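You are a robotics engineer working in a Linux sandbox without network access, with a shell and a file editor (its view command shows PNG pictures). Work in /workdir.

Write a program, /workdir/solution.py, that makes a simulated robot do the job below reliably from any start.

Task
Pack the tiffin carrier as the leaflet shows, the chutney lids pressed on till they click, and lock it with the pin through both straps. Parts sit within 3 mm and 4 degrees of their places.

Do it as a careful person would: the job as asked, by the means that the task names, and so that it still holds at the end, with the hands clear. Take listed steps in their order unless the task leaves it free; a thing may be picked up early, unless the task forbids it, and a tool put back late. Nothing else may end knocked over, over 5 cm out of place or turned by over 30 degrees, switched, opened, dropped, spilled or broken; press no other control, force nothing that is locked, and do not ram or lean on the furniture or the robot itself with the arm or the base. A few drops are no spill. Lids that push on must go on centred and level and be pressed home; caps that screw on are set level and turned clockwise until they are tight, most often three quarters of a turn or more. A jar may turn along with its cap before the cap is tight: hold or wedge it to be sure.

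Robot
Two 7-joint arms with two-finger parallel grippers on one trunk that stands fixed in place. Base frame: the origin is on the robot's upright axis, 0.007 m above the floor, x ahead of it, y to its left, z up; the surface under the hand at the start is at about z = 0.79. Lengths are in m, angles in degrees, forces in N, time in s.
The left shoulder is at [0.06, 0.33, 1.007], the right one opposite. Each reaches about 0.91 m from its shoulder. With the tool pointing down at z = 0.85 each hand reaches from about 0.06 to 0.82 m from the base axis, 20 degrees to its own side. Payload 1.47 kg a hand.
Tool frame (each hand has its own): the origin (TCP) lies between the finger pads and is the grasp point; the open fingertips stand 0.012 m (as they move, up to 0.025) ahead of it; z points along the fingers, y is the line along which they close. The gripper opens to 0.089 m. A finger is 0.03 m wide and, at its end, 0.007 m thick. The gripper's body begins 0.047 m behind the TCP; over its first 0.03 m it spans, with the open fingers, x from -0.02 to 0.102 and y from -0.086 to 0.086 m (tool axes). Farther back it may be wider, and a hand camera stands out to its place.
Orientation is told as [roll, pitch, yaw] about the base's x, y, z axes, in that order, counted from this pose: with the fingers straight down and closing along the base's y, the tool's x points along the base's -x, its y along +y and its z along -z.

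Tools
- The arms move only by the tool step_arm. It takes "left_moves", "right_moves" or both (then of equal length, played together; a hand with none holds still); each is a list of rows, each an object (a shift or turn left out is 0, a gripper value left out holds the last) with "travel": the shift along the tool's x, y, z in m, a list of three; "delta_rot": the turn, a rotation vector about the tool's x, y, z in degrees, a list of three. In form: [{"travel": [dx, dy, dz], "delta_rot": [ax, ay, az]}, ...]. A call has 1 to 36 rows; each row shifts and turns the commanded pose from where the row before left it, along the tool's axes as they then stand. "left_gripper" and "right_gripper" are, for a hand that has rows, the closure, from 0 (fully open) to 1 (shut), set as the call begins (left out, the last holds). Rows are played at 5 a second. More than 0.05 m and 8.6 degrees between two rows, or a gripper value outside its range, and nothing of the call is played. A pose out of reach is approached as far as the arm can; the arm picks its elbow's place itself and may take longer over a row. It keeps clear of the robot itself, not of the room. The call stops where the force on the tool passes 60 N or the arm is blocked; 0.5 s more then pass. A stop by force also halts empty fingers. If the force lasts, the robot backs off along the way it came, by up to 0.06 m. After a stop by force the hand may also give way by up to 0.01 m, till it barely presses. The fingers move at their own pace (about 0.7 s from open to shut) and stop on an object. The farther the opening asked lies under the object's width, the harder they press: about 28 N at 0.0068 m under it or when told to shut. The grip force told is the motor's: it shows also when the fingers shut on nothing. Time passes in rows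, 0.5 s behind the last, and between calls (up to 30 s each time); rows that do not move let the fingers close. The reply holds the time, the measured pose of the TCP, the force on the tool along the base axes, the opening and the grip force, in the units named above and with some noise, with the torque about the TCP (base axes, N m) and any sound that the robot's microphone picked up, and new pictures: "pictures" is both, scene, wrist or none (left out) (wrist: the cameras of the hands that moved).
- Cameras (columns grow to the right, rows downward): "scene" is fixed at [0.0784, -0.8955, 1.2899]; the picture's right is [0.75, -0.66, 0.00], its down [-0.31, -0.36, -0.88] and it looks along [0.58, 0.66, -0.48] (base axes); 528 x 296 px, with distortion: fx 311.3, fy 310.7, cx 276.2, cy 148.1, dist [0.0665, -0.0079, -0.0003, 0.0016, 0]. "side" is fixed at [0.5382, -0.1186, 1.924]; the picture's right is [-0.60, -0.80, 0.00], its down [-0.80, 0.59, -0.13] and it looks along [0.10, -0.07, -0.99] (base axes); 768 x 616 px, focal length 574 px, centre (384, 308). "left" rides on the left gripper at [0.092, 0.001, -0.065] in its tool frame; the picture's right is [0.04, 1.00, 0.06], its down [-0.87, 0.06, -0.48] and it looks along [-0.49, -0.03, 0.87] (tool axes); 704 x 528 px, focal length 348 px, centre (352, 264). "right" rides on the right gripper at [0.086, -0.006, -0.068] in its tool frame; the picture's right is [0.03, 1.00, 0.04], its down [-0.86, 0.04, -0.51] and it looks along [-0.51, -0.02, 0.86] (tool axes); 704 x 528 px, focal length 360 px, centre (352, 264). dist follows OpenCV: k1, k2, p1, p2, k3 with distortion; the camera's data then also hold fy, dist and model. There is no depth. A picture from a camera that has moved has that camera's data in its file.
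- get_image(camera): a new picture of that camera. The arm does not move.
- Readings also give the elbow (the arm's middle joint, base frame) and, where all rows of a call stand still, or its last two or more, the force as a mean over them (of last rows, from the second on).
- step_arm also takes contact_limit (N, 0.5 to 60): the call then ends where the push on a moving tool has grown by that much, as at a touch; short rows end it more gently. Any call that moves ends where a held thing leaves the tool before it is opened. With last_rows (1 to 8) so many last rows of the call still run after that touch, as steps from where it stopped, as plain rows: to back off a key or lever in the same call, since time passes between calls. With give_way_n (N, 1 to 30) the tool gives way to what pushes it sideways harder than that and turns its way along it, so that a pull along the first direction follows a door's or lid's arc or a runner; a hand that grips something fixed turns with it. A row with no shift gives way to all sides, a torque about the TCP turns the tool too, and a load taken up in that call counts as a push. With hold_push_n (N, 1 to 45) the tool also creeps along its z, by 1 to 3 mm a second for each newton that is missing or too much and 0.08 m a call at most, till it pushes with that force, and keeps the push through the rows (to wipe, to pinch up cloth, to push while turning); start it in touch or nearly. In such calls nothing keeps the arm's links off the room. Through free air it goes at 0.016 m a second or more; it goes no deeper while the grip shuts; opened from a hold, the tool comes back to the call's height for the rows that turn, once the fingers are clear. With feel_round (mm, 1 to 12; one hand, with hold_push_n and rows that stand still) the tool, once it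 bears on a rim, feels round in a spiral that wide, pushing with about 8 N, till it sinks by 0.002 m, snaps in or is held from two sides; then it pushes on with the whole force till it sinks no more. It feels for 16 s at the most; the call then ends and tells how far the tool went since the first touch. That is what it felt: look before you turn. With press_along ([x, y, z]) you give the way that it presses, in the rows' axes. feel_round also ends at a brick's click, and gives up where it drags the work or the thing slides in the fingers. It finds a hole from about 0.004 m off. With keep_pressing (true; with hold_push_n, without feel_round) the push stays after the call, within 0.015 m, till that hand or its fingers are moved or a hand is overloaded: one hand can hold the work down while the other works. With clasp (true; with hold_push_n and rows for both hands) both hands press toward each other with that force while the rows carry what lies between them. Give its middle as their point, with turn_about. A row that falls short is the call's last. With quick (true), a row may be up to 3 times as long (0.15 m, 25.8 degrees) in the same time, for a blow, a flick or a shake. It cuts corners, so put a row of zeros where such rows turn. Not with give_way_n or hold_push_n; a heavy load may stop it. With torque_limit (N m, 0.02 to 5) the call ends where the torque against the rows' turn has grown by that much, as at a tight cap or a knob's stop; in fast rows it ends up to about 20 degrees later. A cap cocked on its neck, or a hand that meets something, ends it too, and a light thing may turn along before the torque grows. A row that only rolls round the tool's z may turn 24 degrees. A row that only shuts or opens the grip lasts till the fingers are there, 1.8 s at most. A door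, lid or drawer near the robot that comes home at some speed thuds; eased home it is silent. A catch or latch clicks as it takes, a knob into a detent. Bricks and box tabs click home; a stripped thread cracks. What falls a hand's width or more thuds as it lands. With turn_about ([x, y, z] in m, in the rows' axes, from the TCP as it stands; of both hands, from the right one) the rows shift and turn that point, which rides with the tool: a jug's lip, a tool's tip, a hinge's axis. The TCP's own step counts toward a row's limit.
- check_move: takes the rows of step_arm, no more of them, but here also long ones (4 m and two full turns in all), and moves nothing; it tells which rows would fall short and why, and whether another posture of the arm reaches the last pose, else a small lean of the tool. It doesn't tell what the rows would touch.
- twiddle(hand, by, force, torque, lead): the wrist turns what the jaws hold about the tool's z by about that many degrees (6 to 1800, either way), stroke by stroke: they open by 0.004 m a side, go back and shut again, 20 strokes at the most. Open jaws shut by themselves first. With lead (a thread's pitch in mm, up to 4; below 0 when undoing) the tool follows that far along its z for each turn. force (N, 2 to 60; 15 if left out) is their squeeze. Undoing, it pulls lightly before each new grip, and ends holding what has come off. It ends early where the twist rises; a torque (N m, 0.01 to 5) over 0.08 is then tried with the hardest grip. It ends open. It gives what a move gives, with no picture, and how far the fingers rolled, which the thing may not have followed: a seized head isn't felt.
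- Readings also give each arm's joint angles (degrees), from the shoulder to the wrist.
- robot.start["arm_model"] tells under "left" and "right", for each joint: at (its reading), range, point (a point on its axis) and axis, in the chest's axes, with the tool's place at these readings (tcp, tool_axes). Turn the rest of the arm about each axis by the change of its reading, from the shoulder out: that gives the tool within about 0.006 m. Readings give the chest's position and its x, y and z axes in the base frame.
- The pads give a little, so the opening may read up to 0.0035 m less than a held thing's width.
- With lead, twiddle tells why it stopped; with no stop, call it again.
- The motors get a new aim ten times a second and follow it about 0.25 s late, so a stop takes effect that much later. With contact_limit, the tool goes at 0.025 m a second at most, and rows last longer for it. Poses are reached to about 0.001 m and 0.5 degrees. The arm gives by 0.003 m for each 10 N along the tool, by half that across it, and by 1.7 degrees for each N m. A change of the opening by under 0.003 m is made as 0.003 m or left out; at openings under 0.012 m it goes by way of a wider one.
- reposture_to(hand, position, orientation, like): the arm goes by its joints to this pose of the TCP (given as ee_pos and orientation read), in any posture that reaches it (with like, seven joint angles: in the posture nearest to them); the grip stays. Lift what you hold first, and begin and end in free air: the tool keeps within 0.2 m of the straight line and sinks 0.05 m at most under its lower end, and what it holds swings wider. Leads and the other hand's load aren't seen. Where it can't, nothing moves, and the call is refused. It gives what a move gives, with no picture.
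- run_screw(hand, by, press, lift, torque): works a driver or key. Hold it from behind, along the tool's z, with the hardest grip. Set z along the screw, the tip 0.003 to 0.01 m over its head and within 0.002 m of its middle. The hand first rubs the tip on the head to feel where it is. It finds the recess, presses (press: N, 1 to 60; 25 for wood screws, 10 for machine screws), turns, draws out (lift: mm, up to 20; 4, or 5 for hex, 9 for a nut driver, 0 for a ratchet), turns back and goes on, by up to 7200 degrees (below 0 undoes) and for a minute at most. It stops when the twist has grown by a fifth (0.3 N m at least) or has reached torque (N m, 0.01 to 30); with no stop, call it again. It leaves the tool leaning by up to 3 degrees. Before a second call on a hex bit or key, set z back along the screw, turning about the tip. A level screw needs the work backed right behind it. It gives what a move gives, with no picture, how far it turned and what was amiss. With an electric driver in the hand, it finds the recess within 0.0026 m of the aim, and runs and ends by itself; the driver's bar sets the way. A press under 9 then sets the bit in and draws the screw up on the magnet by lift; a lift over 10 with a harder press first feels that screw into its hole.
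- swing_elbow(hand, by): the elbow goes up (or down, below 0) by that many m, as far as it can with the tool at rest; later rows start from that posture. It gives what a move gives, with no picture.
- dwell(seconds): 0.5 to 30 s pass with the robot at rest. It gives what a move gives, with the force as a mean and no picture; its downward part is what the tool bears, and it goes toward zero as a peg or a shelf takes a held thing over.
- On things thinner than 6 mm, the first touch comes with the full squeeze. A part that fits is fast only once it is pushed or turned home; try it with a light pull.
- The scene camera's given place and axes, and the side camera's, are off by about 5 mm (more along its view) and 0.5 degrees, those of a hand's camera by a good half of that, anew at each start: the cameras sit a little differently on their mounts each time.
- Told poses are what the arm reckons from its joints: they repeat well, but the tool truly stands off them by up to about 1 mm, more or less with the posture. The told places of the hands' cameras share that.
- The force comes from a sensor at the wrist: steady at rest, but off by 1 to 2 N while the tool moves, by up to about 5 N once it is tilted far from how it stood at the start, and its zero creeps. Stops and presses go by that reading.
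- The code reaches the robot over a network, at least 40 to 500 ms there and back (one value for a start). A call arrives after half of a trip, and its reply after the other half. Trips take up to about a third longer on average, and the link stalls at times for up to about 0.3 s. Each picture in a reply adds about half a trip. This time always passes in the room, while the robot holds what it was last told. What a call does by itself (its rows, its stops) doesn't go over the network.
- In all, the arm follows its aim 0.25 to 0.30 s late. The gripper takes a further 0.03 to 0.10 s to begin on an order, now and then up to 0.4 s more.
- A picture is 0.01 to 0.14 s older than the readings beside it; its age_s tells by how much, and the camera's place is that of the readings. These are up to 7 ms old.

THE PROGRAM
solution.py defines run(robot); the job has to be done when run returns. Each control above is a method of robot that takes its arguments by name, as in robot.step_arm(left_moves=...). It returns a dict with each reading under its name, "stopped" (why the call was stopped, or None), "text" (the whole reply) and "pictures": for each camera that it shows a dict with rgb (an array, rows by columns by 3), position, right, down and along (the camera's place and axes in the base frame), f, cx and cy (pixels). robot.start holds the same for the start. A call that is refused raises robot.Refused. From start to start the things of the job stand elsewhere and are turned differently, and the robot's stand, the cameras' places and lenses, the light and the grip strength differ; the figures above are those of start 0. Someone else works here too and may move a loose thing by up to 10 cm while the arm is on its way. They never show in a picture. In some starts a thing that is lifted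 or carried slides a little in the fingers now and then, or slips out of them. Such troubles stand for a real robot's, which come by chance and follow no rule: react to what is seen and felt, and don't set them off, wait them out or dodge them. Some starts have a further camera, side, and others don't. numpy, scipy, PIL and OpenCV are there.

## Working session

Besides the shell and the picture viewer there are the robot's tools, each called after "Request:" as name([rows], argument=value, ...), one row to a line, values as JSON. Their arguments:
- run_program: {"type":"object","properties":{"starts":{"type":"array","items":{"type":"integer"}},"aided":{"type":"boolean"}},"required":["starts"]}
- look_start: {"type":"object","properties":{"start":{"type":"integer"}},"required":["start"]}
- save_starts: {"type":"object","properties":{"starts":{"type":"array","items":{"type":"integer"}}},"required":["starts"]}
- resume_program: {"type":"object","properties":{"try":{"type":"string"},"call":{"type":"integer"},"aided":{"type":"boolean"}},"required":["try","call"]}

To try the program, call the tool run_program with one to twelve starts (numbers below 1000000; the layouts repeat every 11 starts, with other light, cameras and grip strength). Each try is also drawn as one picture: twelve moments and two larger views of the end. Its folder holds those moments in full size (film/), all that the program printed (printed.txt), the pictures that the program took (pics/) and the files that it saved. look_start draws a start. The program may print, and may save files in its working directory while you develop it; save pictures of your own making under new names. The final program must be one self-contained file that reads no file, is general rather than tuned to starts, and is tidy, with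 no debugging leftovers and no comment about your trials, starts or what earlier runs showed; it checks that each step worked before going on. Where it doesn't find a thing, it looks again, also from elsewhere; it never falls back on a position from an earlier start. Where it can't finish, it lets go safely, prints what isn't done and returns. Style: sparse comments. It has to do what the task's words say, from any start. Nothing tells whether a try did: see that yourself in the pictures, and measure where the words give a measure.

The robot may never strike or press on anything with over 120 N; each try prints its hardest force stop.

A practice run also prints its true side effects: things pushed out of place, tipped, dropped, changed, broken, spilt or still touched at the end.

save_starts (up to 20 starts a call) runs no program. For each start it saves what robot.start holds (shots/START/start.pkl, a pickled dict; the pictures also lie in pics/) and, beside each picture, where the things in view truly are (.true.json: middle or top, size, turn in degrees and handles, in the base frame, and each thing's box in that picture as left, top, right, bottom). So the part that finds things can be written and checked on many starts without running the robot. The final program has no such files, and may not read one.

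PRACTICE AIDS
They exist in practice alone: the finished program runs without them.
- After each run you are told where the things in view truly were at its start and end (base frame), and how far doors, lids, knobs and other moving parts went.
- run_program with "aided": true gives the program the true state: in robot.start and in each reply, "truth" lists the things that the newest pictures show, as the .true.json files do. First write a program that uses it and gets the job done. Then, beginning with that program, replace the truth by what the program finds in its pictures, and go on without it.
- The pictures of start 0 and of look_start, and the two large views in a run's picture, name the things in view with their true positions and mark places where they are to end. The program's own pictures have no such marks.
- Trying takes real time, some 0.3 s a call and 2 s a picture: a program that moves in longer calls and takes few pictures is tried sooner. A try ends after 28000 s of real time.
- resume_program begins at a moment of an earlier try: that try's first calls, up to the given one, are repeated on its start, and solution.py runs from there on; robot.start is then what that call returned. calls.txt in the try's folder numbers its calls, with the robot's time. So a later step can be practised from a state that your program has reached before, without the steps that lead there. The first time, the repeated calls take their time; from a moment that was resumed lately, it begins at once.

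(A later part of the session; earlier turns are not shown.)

View /workdir/v/a.png

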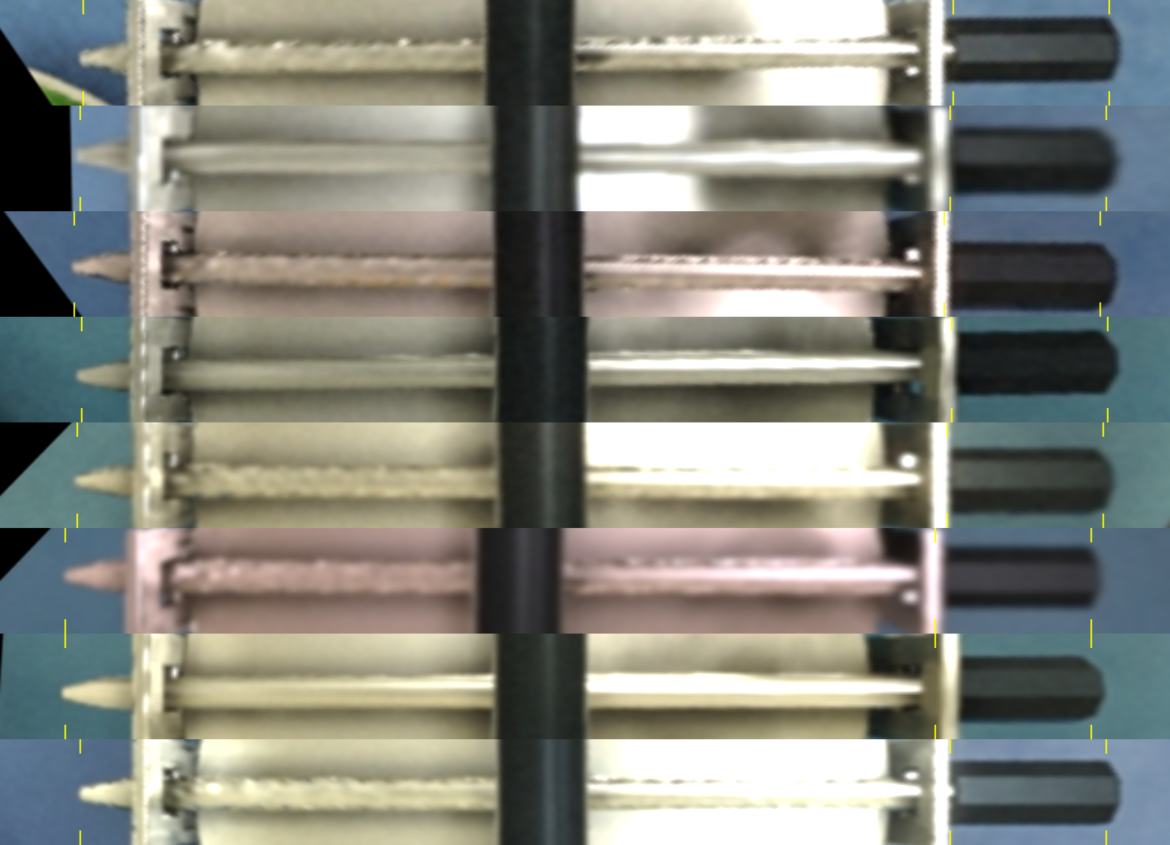

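```bash
cd /workdir && wc -l src/*.py dev/*.py && cat src/h_job.py
```

```text
    96 src/a_geom.py
   182 src/b_view.py
   253 src/c_things.py
   173 src/d_arm.py
   136 src/e_scene.py
   188 src/f_plan.py
   246 src/g_hands.py
   391 src/h_job.py
   136 dev/base0.py
    85 dev/base1.py
    55 dev/common.py
    31 dev/dbg.py
    92 dev/dbg2.py
    28 dev/e1.py
    48 dev/e2.py
    54 dev/e3.py
    28 dev/e4.py
    12 dev/e5.py
    13 dev/e6.py
     8 dev/edit.py
    24 dev/f.py
     5 dev/m.py
     9 dev/mont.py
   294 dev/old_g_job.py
   328 dev/old_h_job.py
     8 dev/q.py
     8 dev/t1.py
    19 dev/t2.py
    16 dev/t3.py
    16 dev/t4.py
    14 dev/t5.py
    24 dev/t_cal.py
    16 dev/t_dish.py
    18 dev/t_fr.py
    10 dev/t_hand.py
    31 dev/t_lens.py
    21 dev/t_load.py
    41 dev/t_pad.py
    29 dev/t_plan.py
    20 dev/t_prof.py
    10 dev/t_rings.py
    22 dev/t_scene.py
    29 dev/t_strap.py
    13 dev/t_view.py
    16 dev/util.py
    11 dev/vis0.py
  3307 total


class Packer(Hands):
    """The leaflet's steps. Each may be begun again after a snag and goes on from what is packed."""

    def __init__(self, robot):
        super().__init__(robot)
        self.frame, self.slots = None, {}

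    def packed(self, *kinds):
        return sorted((t for t in self.scene.things if t.packed and (t.kind in kinds or not kinds)), key=lambda t: t.p[2])

    def unpack(self, thing):
        thing.packed = False
        self.slots = {place: other for place, other in self.slots.items() if other is not thing}

    def spare(self, name):
        """The parts of this name that have no place yet; first any that fell into the carrier."""
        found = [t for t in self.scene.things if t.name == name and t not in self.slots.values()]
        if not found:
            raise Snag('no %s is to be seen' % name)
        return [t for t in found if t.packed] or found

    def missing(self, things):
        return PARTS - collections.Counter(t.name for t in {*things, *self.slots.values()})

    def look_round(self, attempt):
        """Finds the carrier and all the loose parts, from other places at each attempt."""
        views = self.sweep(0.04 * (attempt % 3))
        if not self.calibrated:
            self.learn_cameras(views)
        if self.frame and len(self.packed()) == 1:
            self.frame.packed, self.frame = False, None
        if self.frame:
            self.find_carrier(views)
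        self.scene.take_stock(views, self.missing(self.packed()), self.packed())
        if self.frame:
            self.look_down(self.nearest_arm())
            for name in self.missing(self.scene.things):
                if name.endswith(('idli', 'pot', 'cap')) and self.top().kind == 'tin':
                    self.search_tin(*name.split()[::-1])

    def search_tin(self, kind, cue='any'):
        """Looks in the open tin for a small thing that may have fallen into it."""
        arm, tin = self.nearest_arm(), self.top()
        views = [self.view_of(arm, self.carrier_points(), unit(side * X - UP), 0.19 * self.scene.scale) for side in (0.25, -0.25)]
        for view, other in itertools.product(views, self.packed('idli', 'pot', 'cap')):
            if other.p[2] > tin.p[2]:
                view.hide(other)
        found = []
        for height in (0, 24) if kind == 'cap' else (0,):
            thing = Thing(kind, tin.world(UP * (TIN_FLOOR + height)), self.scene.scale, cue=cue)
            thing.seek(views, 35 * self.scene.scale, 0)
            found.append((thing.fit(views, 3, (6, 6, 6), (15, 15, 0)), thing))
        share, thing = max(found, key=lambda f: f[0])
        if share > 0.6:
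            thing.packed, thing.R = True, np.eye(3)
            self.scene.things.append(thing)

    def top(self):
        return self.packed('frame', 'tin', 'lid')[-1]

    def carrier_points(self):
        top = self.top()
        radius, height = PROFILE[top.kind][0]
        straps = [[x * STRAP_OUT, y * STRAP_HALF, z] for x in (-1, 1) for y in (-1, 1) for z in (HOLE_HEIGHT, STRAP_TOP)]
        return np.r_[top.world(heading(np.arange(0, 360, 20)) * radius + UP * height), self.frame.world(straps)]

    def shift_carrier(self, shift, yaw=0.0):
        centre, spin = self.frame.p, turn(UP * yaw)
        for thing in self.packed():
            thing.p, thing.R = centre + shift + spin @ (thing.p - centre), spin @ thing.R

    def resight(self, thing, view):
        """A packed part seen from a new posture shows how the whole carrier lies for that posture."""
        before = thing.p
        super().resight(thing, view)
        if thing.packed and norm(thing.p - before) < 3 * MM:
            shift, thing.p = thing.p - before, before
            self.shift_carrier(shift)

    def find_carrier(self, views):
        top, frame = self.top(), copy.copy(self.frame)
        found = [t for t in self.scene.spot(views, top.kind, height=frame.local(top.p)[2]) if norm(t.p - top.p) < 0.15]
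        if not found:
            raise Snag('the carrier is not to be seen')
        self.shift_carrier(found[0].p - top.p)
        frame.p = self.frame.p
        frame.spin(views, frame.yaw + np.arange(-60, 61, 2.0))
        self.shift_carrier(0, wrap(frame.yaw - self.frame.yaw))

    def locate_carrier(self, view, most=0.015):
        top = copy.copy(self.top())
        if not self.refit(top, view) or norm(top.p - self.top().p) > most:
            raise Snag('the carrier is not where it was')
        self.shift_carrier(top.p - self.top().p)
        self.top().R = top.R

    def look_down(self, arm, also=np.zeros((0, 3)), beside=None):
        """Measures the carrier from straight above, where its straps stand out against the table."""
        if not beside:
            self.withdraw(self.other(arm))
        view = self.view_of(arm, np.r_[self.carrier_points(), also], -UP, 0.19 * self.scene.scale, beside)
        self.locate_carrier(view)
        twins = [copy.copy(self.frame) for _ in range(13)]
        for twin, yaw in zip(twins, np.linspace(-9, 9, 13)):
            twin.p, twin.R = self.top().p * FLAT + UP * twin.p[2], turn(UP * yaw) @ twin.R
            twin.seek([view], 6)
            twin.fit([view], 2, (4, 4, 0), (0, 0, 4))
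        match, twin = max(((t.contrast([view])[0], t) for t in twins), key=lambda m: m[0])
        if match < 0.3:
            raise Snag('the carrier has turned')
        self.frame.p, self.frame.R = twin.p, twin.R
        return view

    def place_at(self, point, yaw=0):
        """Tells a place in the carrier as that was last seen; places in a tin share its play in the frame."""
        def place():
            tins = [t for t in self.packed('tin') if 2 < point[2] - self.frame.local(t.p)[2] < 30]
            play = sum((t.p - self.frame.p) * FLAT for t in tins)
            return self.frame.world(point) + play / 2, self.frame.R @ turn(UP * yaw)
        return place

    def take_for(self, things, place, rise, lift=0.012):
        """Picks one of the things up so that it can go to the place; returns the arm and the load's goal."""
        arms = self.arms[1:] if things[0].kind == 'pin' else self.arms
        for relay in (True, False):
            for thing in sorted(things, key=lambda t: norm(t.p - self.frame.p)):
                plan = self.planner.choose(arms, thing, alike(thing.kind, *place()), rise)
                if plan:
                    axes = place()[1].T @ plan[3][1]
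                    return self.pick(thing, plan, lift), lambda: (place()[0], place()[1] @ axes)
            if relay and not things[0].packed:
                self.set_aside(things[0], self.frame.p)
        raise Snag('the %s cannot be got at' % things[0].kind)

    def fetch(self, things, place, rise):
        """Brings one of the things to hover `rise` above its place."""
        arm, goal = self.take_for(things, place, rise)
        self.unpack(arm.load)
        axes = [arm.putting(*goal())[1]]
        self.travel(arm, *self.planner.viewpoint(arm, self.carrier_points(), axes, -UP, 0.14 * self.scene.scale))
        self.locate_carrier(self.check_load(arm), 0.006 if self.frame.filled else 0.015)
        self.travel(arm, *arm.putting(*goal(), rise))
        self.check_load(arm)
        arm.go(*arm.putting(*goal(), rise))
        return arm, goal

    def seat(self, arm, goal):
        """Lowers a tin or the lid into its seat, edging away from whatever holds it up, and centres it."""
        p, R = goal()
        aside = play = ([t for t in self.packed('frame', 'tin') if t is not arm.load][-1].p - p) * FLAT / 2
        for _ in range(7):
            arm.play([], rest=2)
            force, moment = arm.force, arm.moment
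            if self.lower(arm, p + aside, R) > 2 * MM:
                arm.shift(-UP * 5 * MM, rest=2, pressing=True)
                contact = arm.p + np.cross(UP, arm.moment - moment) / max((arm.force - force)[2], 1)
                aside = aside + unit((arm.load.p - contact) * FLAT) * 1.1 * MM
                arm.shift(UP * 5 * MM)
            if arm.p[2] - arm.putting(p, R)[0][2] <= 2 * MM:
                arm.shift(-play)
                return
            arm.shift(UP * 4 * MM)
            self.check_load(arm)
            arm.go(*arm.putting(p + aside, R, arm.load.p[2] - p[2]))
        raise Snag('the %s does not go home' % arm.load.kind)

    def leave(self, arm, goal):
        """Lets go of a part that is now packed."""
        thing, pose = arm.load, goal()
        self.let_go(arm)
        (thing.p, thing.R), thing.packed = pose, True
        if thing.kind in ('tin', 'lid'):
            self.frame.filled = self.frame.local(thing.p)[2] + PROFILE[thing.kind][0][1]
        if thing.kind in ('cap', 'idli', 'pin'):
            thing.cue = 'any'
        return thing

    def nearest_arm(self):
        return min(self.arms, key=lambda a: norm(a.p - self.frame.p))

    def in_place(self, thing, place, within):
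        """Looks whether a packed part sits level and within so many mm of its place."""
        arm = self.nearest_arm()
        view = self.look_down(arm)
        if thing.kind in ('tin', 'lid'):
            twin = copy.copy(thing)
            slant = self.view_of(arm, self.carrier_points(), unit(-UP - unit(arm.R[:, 0] * FLAT)), 0.19 * self.scene.scale)
            twin.fit([view, slant], 3, (6, 6, 6), (8, 8, 0))
            if norm(swing(UP, twin.R[:, 2])) > {'tin': 1.5, 'lid': 3}[thing.kind]:
                return False
        elif thing.fit([view], 4, (8, 8, 0)) < 0.4 and not self.refit(thing, view):
            self.unpack(thing)
            raise Snag('the %s is not in the carrier' % thing.name)
        askew = thing.kind == 'lid' and abs(wrap(thing.yaw - self.frame.yaw - 90, 180)) > within
        return not askew and norm((thing.p - place()[0]) * FLAT) < within * MM

    def pack(self, name, point, rise=55, within=1.4):
        """Puts a part in its place and corrects it till it is seen to sit there."""
        place = self.place_at(point, 90 * (name == 'lid'))
        for attempt in range(5):
            thing = self.slots.get(tuple(point))
            if not thing:
                arm, goal = self.fetch(self.spare(name), place, rise * self.scene.scale * MM)
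            elif self.in_place(thing, place, min(within + 0.25 * attempt, 2.6)):
                return
            else:
                arm, goal = self.take_for([thing], place, 0.008, 0.006)
            if name in ('tin', 'lid'):
                self.seat(arm, goal)
            else:
                self.set_down(arm, *goal())
            self.slots[tuple(point)] = self.leave(arm, goal)
        raise Snag('the %s does not stay in its place' % name)

    def pack_idlis(self):
        # Tall straps leave the hand little room at the two front places, so there these are filled first.
        order = -1 if STRAP_TOP * self.scene.scale > 128 else 1
        points = [place + UP * (TIN_FEET[0] + TIN_FLOOR) for place in IDLI_PLACES[::order]]
        for point in points:
            self.pack('idli', point, within=2 if tuple(point) in self.slots else 1.4)
        for point in points[:2]:
            self.pack('idli', point, within=2.1)

    def bring_frame(self):
        """Stands the frame where both hands reach it, its straps left and right."""
        if self.frame:
            return
        frame = self.spare('frame')[0]
        site, yaw, in_the_way = self.planner.work_site(self.arms, frame)
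        if norm(site - frame.p) > 0.03 or abs(wrap(yaw - frame.yaw)) > 10:
            for thing in in_the_way:
                self.set_aside(thing, site)
            if not self.move(frame, [(site, turn(UP * yaw))]):
                raise Snag('the frame cannot be got at')
        self.frame, frame.packed = frame, True

    @staticmethod
    def press(arm):
        """Presses straight down till there is a click, making up for how the arm gives, and eases off the same way."""
        p, R, way = arm.p, arm.R, [arm.aim]
        step = -(UP + 0.2 * heading(arm.azimuth(p, R))) * 3 * MM
        while not arm.clicked and arm.force[2] < HARDEST_PRESS and norm(arm.p - p) < 6 * MM:
            drift = (p - arm.p + 0.15 * MM * arm.force) * FLAT
            way.append((arm.aim[0] + step + drift, R @ arm.R.T @ arm.aim[1]))
            if arm.play(way[-1:], pressing=True):
                return
        arm.play(way[::-1], pressing=True)

    def set_cap(self, pot):
        """Lays a cap on a pot so that its skirt goes over the rim."""
        mm = self.scene.scale * MM
        arm, goal = self.fetch(self.spare('cap'), lambda: (pot.p + UP * CAP_FOOT * mm, self.frame.R), 0.075)
        pot.fit([arm.view], 3, (8, 8, 0))
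        for aside in (0 * X, X, -X, Y, -Y, 2 * X, -2 * X):
            p, R = goal()
            if self.lower(arm, p + arm.R @ aside * FLAT * 1.1 * MM, R) < 5.5 * mm:
                return self.leave(arm, goal)
            arm.shift(UP * 4 * MM)
            self.check_load(arm)
        raise Snag('the cap does not go on the %s' % pot.name)

    def press_cap(self, cap):
        """Presses the middle of a cap with the shut fingertips; tells whether it is home."""
        arm = self.nearest_arm()
        cap.fit([self.look_down(arm)], 4, (8, 8, 0))
        p = cap.world(UP * CAP_TOP) + UP * tip_length(0)
        axes = [hand_axes(bearing(p - arm.shoulder) + side) for side in (-90, 90)]
        self.travel(arm, p + UP * 0.015, max(axes, key=lambda R: self.planner.gap(p, R, 0, [cap])), 0)
        arm.go(p - UP * 6 * MM, step=2 * MM, contact_limit=2.5)
        self.press(arm)
        home = arm.clicked or abs(arm.p[2] - p[2]) < 0.8 * MM
        arm.shift(UP * 0.04)
        return home

    def cap_pot(self, name):
        foot = POT_PLACES[name] + UP * (TIN_FEET[1] + TIN_FLOOR)
        pot, point = self.slots[tuple(foot)], foot + UP * CAP_FOOT
        if pot in self.scene.things:
            for arm in self.arms:
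                arm.heard = ''
            cap = self.slots[tuple(point)] = self.slots.get(tuple(point)) or self.set_cap(pot)
            if not self.press_cap(cap) and not self.press_cap(cap):
                del self.slots[tuple(point)]
                raise Snag('the cap of the %s does not click' % name)
            # From here on the cap stands for the closed pot.
            self.scene.things.remove(pot)
        self.pack('cap', point, within=1.8)

    def check_upper_tin(self):
        self.pack('tin', UP * TIN_FEET[1], within=1.9)
        for name in POT_PLACES:
            self.cap_pot(name)

    def pin_place(self, out=0.0):
        return self.frame.world([STRAP_OUT + PIN_GAP + PIN_HEAD + out, 0, HOLE_HEIGHT]), self.frame.R

    def pin_out(self, pin):
        return self.frame.local(pin.p)[0] - (STRAP_OUT + PIN_GAP + PIN_HEAD)

    def watch_pin(self, arm):
        """Measures how the pin stands to the straps, with the free hand's camera till the other is over the carrier."""
        pin, watcher = arm.load, self.other(arm)
        view = self.check_load(arm)
        if self.pin_out(pin) < 40:
            self.locate_carrier(view)
            return
        shaft = pin.world([X * x for x in np.linspace(-PIN_TIP, -90, 8)])
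        views = [self.look_down(watcher, shaft, arm),
                 self.view_of(watcher, shaft, self.frame.R @ unit(np.array([0.6, 1, -0.9])), 0.2 * self.scene.scale, arm)]
        self.withdraw(watcher)
        if pin.fit(views, 8, (2, 2, 1), (0, 6, 1), (pin.p, pin.R)) < 0.3:
            raise Snag('the pin is not to be seen in the hand')
        arm.take(pin)

    def slide(self, arm, out, slant):
        """Moves the pin along the line of the holes, in short stretches, till it is `out` mm from home or meets something."""
        start = self.pin_out(arm.load)
        for k, stop in enumerate(np.linspace(start, out, 2 + int(abs(out - start) / 23))):
            p, R = self.pin_place(stop)
            if arm.go(*arm.putting(p, R @ turn(slant)), step=4 * MM, contact_limit=1.8 if k and out < start else 8):
                return

    def thread(self, arm):
        """Slides the pin through the straps by stages, feeling round where its tip meets one."""
        slants, goal = collections.deque([0 * Y, 0 * Y, Y, -Y, UP, -UP]), math.inf
        for _ in range(14):
            self.watch_pin(arm)
            out = self.pin_out(arm.load)
            if abs(out) < 1.2:
                return
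            if out > goal + 3:
                self.slide(arm, out + 9, slants[0])
                slants.rotate(-1)
            goal = next((stage for stage in PIN_STAGES if stage < out - 3), 0)
            self.slide(arm, goal, slants[0])
        raise Snag('the pin does not go through')

    def lock(self):
        for attempt in range(4):
            pin = self.spare('pin')[0]
            if not pin.packed:
                arm, _ = self.take_for([pin], self.pin_place, 0)
                self.travel(arm, *arm.putting(*self.pin_place(PIN_CLEAR)))
            elif self.in_place(pin, self.pin_place, 2.1 + 0.25 * attempt):
                return
            else:
                arm, _ = self.take_for([pin], self.pin_place, 0, 0)
            try:
                self.thread(arm)
            except Snag:
                if not pin.packed:
                    arm.shift(self.frame.R[:, 0] * (PIN_CLEAR - self.pin_out(pin)) * pin.scale * MM, step=0.01)
                raise
            self.leave(arm, self.pin_place)
        raise Snag('the pin does not stay in its place')

    def steps(self):
        yield 'the frame', self.bring_frame
        yield 'the lower tin', functools.partial(self.pack, 'tin', UP * TIN_FEET[0], 118, 1.6)
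        yield 'the idlis', self.pack_idlis
        yield 'the upper tin', functools.partial(self.pack, 'tin', UP * TIN_FEET[1], 79, 1.6)
        for name, point in POT_PLACES.items():
            yield 'the ' + name, functools.partial(self.pack, name, point + UP * (TIN_FEET[1] + TIN_FLOOR))
        for name in POT_PLACES:
            yield 'the lid of the ' + name, functools.partial(self.cap_pot, name)
        yield 'the check of the pots', self.check_upper_tin
        yield 'the lid', functools.partial(self.pack, 'lid', UP * LID_FOOT, 38, 1.6)
        yield 'the pin', self.lock


def run(robot):
    job = Packer(robot)
    to_do = collections.deque(job.steps())
    for attempt in range(MOST_SNAGS):
        try:
            job.free_hands()
            job.look_round(attempt)
            job.bring_frame()
            while to_do:
                to_do[0][1]()
                to_do.popleft()
            break
        except (Snag, robot.Refused) as snag:
            print('Snag:', snag)
    try:
        job.free_hands()
    except (Snag, robot.Refused) as snag:
        print('The hands could not be taken clear:', snag)
    print('Not done: ' + ', '.join(name for name, _ in to_do) if to_do else 'The carrier is packed and locked.')
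```

```bash
cd /workdir && cat src/g_hands.py
```

```text
# Where the leaflet puts things, in mm at scale 1: x runs to the right-hand strap, y away from the reader.
TIN_FEET, TIN_FLOOR, LID_FOOT, CAP_FOOT = (4.5, 44.6), 3.6, 85.0, 17.1
IDLI_PLACES = [heading(a) * 28 for a in (90, 210, 330)]
POT_PLACES = {'red pot': Y * 26.5, 'green pot': -Y * 26.5}
# The gap behind the pin's head; how far out the pin is before the first strap, in it, before the second and in that.
PIN_GAP, PIN_CLEAR, PIN_STAGES = 3.7, 153, (131, 22, 7)
HARDEST_PRESS = 48
MOST_SNAGS = 12
PARTS = collections.Counter({'frame': 1, 'tin': 2, 'lid': 1, 'dish': 1, 'red pot': 1, 'green pot': 1, 'cap': 2, 'pin': 1, 'idli': 3})
# How a load may shift (mm) and turn (degrees): along the pads, across them and upward. Pots mirror too much to be measured there.
PLAY = {'tin': ((2, 0.15, 2), (1, 0.5, 0.1)), 'frame': ((4, 1, 8), (3, 6, 2)), 'lid': ((2, 0.7, 8), (5, 5, 0.5)),
        'pin': ((1, 1, 4), (0, 1, 2)), 'cap': ((0.3, 0.15, 2), (0, 0.2, 0)), 'idli': ((0.3, 0.15, 2), (0, 0.2, 0))}
SURVEY = ((0.44, 0.52, 1.22, 0, 46), (0.66, 0.38, 1.2, 0, 24), (0.62, 0.06, 1.2, -15, 27), (0.45, 0.16, 1.22, -10, 46))


class Hands:
    """Looking, picking up and putting down."""

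    def __init__(self, robot):
        readings = dict(robot.start)
        self.arms = [Arm(robot, readings, name) for name in ('left', 'right')]
        self.scene = Scene()
        self.planner = Planner(self.scene)
        self.calibrated = False

    def other(self, arm):
        return self.arms[arm is self.arms[0]]

    @staticmethod
    def rest_pose(arm):
        return np.array([0.40, 0.46 * arm.side, 1.22]), hand_axes(15 * arm.side, 20)

    def travel(self, arm, p, R, width=None):
        for _ in range(2):
            if self.scene.things:
                stopped = arm.play(self.planner.route(arm, p, R, arm.width if width is None else width), width)
            else:
                stopped = arm.go(p, R, width=width)
            if stopped:
                raise Snag('the %s arm was stopped: %s' % (arm.name, stopped))
            if norm(arm.p - p) < 0.012:
                return
        raise Snag('the %s arm does not reach' % arm.name)

    def withdraw(self, arm):
        if norm(arm.p - self.rest_pose(arm)[0]) > 0.02:
            self.travel(arm, *self.rest_pose(arm))
        if arm.wound > 12:
            arm.unwind(*self.rest_pose(arm))

    def get_ready(self):
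        for arm in self.arms:
            arm.play([(arm.p * FLAT + UP * max(1.14, arm.p[2]), arm.R)])
        for arm in sorted(self.arms, key=lambda a: -a.side * a.p[1]):
            arm.unwind(*self.rest_pose(arm))

    def sweep(self, offset=0.0):
        """Pictures of the whole table from both hands."""
        views = []
        for arm in self.arms:
            self.withdraw(self.other(arm))
            for x, y, z, facing, lean in SURVEY:
                R = hand_axes(facing * arm.side, lean)
                self.travel(arm, arm.within_reach(np.array([x - offset, (y + offset) * arm.side, z]), R), R, 0.014)
                views.append(arm.look())
            arm.lens.learn_table(views[-len(SURVEY):])
        return views

    def learn_cameras(self, views):
        """Finds how the cameras truly sit, by looking at the rims from all sides."""
        rings = carrier_rings(views)
        self.scene.gauge(rings)
        self.scene.take_stock(views, PARTS, [])
        closer = []
        for arm in self.arms[::-1]:
            self.withdraw(self.other(arm))
            ring = min(rings, key=lambda r: norm(r.p - arm.shoulder))
            rim = ring.world(heading(np.arange(0, 360, 15)) * 59)
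            for facing, lean in ((-130, -5), (-45, 30), (50, 0), (135, 25)):
                axes = [hand_axes(bearing(ring.p - arm.shoulder) + facing, lean - less) for less in (0, 15, 30)]
                self.travel(arm, *self.planner.viewpoint(arm, rim, axes, axes[0] @ unit(UP - 0.4 * X), 0.27), OPEN)
                closer.append(arm.look())
        calibrate(views + closer, rings)
        self.scene.gauge(rings)
        for arm in self.arms:
            arm.aim = arm.p, arm.R
        self.calibrated = True

    def view_of(self, arm, points, direction=-UP, distance=0.22, beside=None):
        """Moves the arm's camera to where it sees the points, keeping off the arm `beside`, and looks."""
        toward = bearing(points.mean(0) - arm.shoulder)
        axes = [arm.R] + [hand_axes(toward + a, lean) for a in range(-150, 151, 30) for lean in (-20, 0, 15, 30, 45)]
        self.travel(arm, *self.planner.viewpoint(arm, points, axes, direction, distance, beside))
        view = arm.look()
        for box in finger_boxes(beside.width) + HAND_BOXES if beside else []:
            view.paint(view.clear, corners(box) @ beside.R.T + beside.p, 0, 4)
        return view

    @staticmethod
    def refit(thing, view):
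        """Corrects the place of a thing that should be about where it was last seen."""
        twin = copy.copy(thing)
        twin.seek([view], 14)
        share = twin.fit([view], 3, twist=(0, 0, 10 * (thing.kind in BOXES)))
        if 0.25 < share < 0.5:
            # Where the table is not behind it, its outline is an edge all the same.
            twin.cue = 'any'
            share = twin.fit([view], 1.2, (1, 1, 0)) - 0.1
        if share >= 0.5:
            thing.p, thing.R = twin.p, twin.R
        return share >= 0.5

    def resight(self, thing, view):
        if not self.refit(thing, view):
            raise Snag('the %s is not where it was' % thing.kind)

    def pick(self, thing, plan, lift=0.012):
        arm, grasp, (_, axes), _ = plan
        axes = thing.R.T @ axes
        opening = grasp.width + SPARE[thing.kind][thing.packed] * MM
        self.withdraw(self.other(arm))
        if arm.wound > 60:
            self.withdraw(arm)

        def pose(rise=0.0):
            return thing.p + thing.R @ axes @ grasp.p + UP * rise, thing.R @ axes @ grasp.R

        rise = 0.11 if thing.kind in ('tin', 'lid') else 0.08
        p, R = pose(rise)
        self.travel(arm, arm.within_reach(p - R[:, 1] * R[2, 1] * rise, R), R, opening)
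        self.resight(thing, arm.look())
        self.travel(arm, *pose(min(thing.hull[:, 2].max(), 0.035) + 0.01))
        if copy.copy(thing).fit([arm.look()], 2, (3, 3, 0)) < 0.25:
            raise Snag('the %s is not where it was' % thing.kind)
        if thing.kind == 'pin':
            self.refit(thing, arm.view)
        if arm.go(*pose(), contact_limit=3) and arm.p[2] > pose()[0][2] + 2.5 * MM:
            raise Snag('the fingers met something at the %s' % thing.kind)
        if thing.kind == 'idli':
            arm.grip(grasp.width - 3 * MM)
            if arm.squeeze < 2:
                arm.grip(grasp.width + 2 * MM)
                arm.grip(grasp.width - 4 * MM)
            held = arm.squeeze > 0.8
        else:
            arm.grip(grasp.width - 6 * MM if thing.kind == 'pot' else 0)
            held = arm.squeeze > 5 and -min(4 * MM, 0.6 * grasp.width) < arm.width - grasp.width < 3 * MM
        if not held:
            arm.grip(opening)
            raise Snag('the fingers missed the %s' % thing.kind)
        thing.p, thing.R = thing.p + arm.R[:, 1] * (arm.R[:, 1] @ (arm.p - pose()[0])), thing.R @ axes
        arm.take(thing)
        arm.shift(UP * lift)
        return arm

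    @staticmethod
    def check_load(arm):
        """Looks at how the load sits in the fingers; returns the view, with the load masked."""
        view, load = arm.look(), arm.load
        across = unit(arm.R[:, 1] * FLAT)
        about = arm.p + arm.R[:, 2] * 0.018, np.transpose([np.cross(across, UP), across, UP])
        found = [(0.4, load)]
        for k in range(4 * (load.kind in PLAY)):
            twin = copy.copy(load)
            twin.p, twin.cue = load.p - UP * 3 * k * MM, 'any'
            found.append((twin.fit([view], 3, *PLAY[load.kind], about) - 0.03 * min(k, 2), twin))
        best = max(found, key=lambda f: f[0])[1]
        load.p, load.R = best.p, best.R
        arm.take(load)
        view.hide(load)
        return view

    @staticmethod
    def lower(arm, p, R):
        """Lets the load down to a pose till it bears; returns how far above that it stopped."""
        kind = arm.load.kind
        limit = 4 if kind in ('tin', 'lid', 'frame') else 2.5
        p, R = arm.putting(p, R)
        near = p + UP * {'cap': 11, 'idli': 4, 'pot': 4}.get(kind, 8) * arm.load.scale * MM
        if arm.p[2] < near[2] + 2 * MM or not arm.go(near, R, contact_limit=limit):
            arm.go(near, R)
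            arm.go(p - UP * (0.5 if kind == 'idli' else 7) * MM, R, step=2 * MM, contact_limit=limit)
        return arm.p[2] - p[2]

    @staticmethod
    def let_go(arm):
        load, arm.load = arm.load, None
        arm.grip(grasps_of(load)[0].width + SPARE[load.kind][1] * MM)
        arm.go(arm.within_reach(arm.p + UP * 0.045, arm.R), step=0.015)

    def set_down(self, arm, p, R):
        """Lowers the load onto a flat place; one that lands early may have slid in the fingers."""
        for _ in range(3):
            if self.lower(arm, p, R) < (3 if arm.load.kind in PLAY else 15) * MM:
                return
            self.check_load(arm)
            if arm.load.outline_points()[:, 2].min() - p[2] < 4 * MM:
                return
            arm.shift(UP * 8 * MM)
        raise Snag('something is under the %s' % arm.load.kind)

    def put_down(self, arm, pose):
        thing = arm.load
        self.travel(arm, *arm.putting(*pose, 0.03))
        self.check_load(arm)
        self.set_down(arm, *pose)
        self.let_go(arm)
        thing.p, thing.R = pose

    def move(self, thing, poses):
        """Takes a thing to one of these poses, if a hand can."""
        plan = self.planner.choose(self.arms, thing, poses, 0.03)
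        if plan:
            self.put_down(self.pick(thing, plan), plan[3])
        return bool(plan)

    def set_aside(self, thing, avoid):
        """Puts a thing where it is out of the way and easy to take; food stays in its dish."""
        dishes = [dish for dish in self.scene.all('dish') if dish.footprint_distance(thing.p) < 0]
        if dishes:
            poses = alike(thing.kind, dishes[0].p * FLAT + UP * thing.p[2], thing.R)
        else:
            poses = self.planner.free_poses(self.arms, thing, avoid)
        if not self.move(thing, poses):
            raise Snag('the %s cannot be got at' % thing.kind)

    def free_hands(self):
        """Puts back what the hands still hold and takes them clear of the table."""
        if not self.scene.things:
            self.get_ready()
            return
        for arm in sorted(self.arms, key=lambda a: a.holding):
            load = arm.load
            with contextlib.suppress(Snag):
                if arm.holding and not load.packed:
                    self.put_down(arm, arm.origin)
            if arm.holding:
                arm.go(arm.p * FLAT + UP * self.scene.z, contact_limit=3)
            if arm.load:
                self.let_go(arm)
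            if load and load.packed:
                load.p, load.R = arm.origin
            arm.go(arm.within_reach(arm.p * FLAT + UP * max(arm.p[2], self.scene.z + 0.2), arm.R))
            self.withdraw(arm)
```

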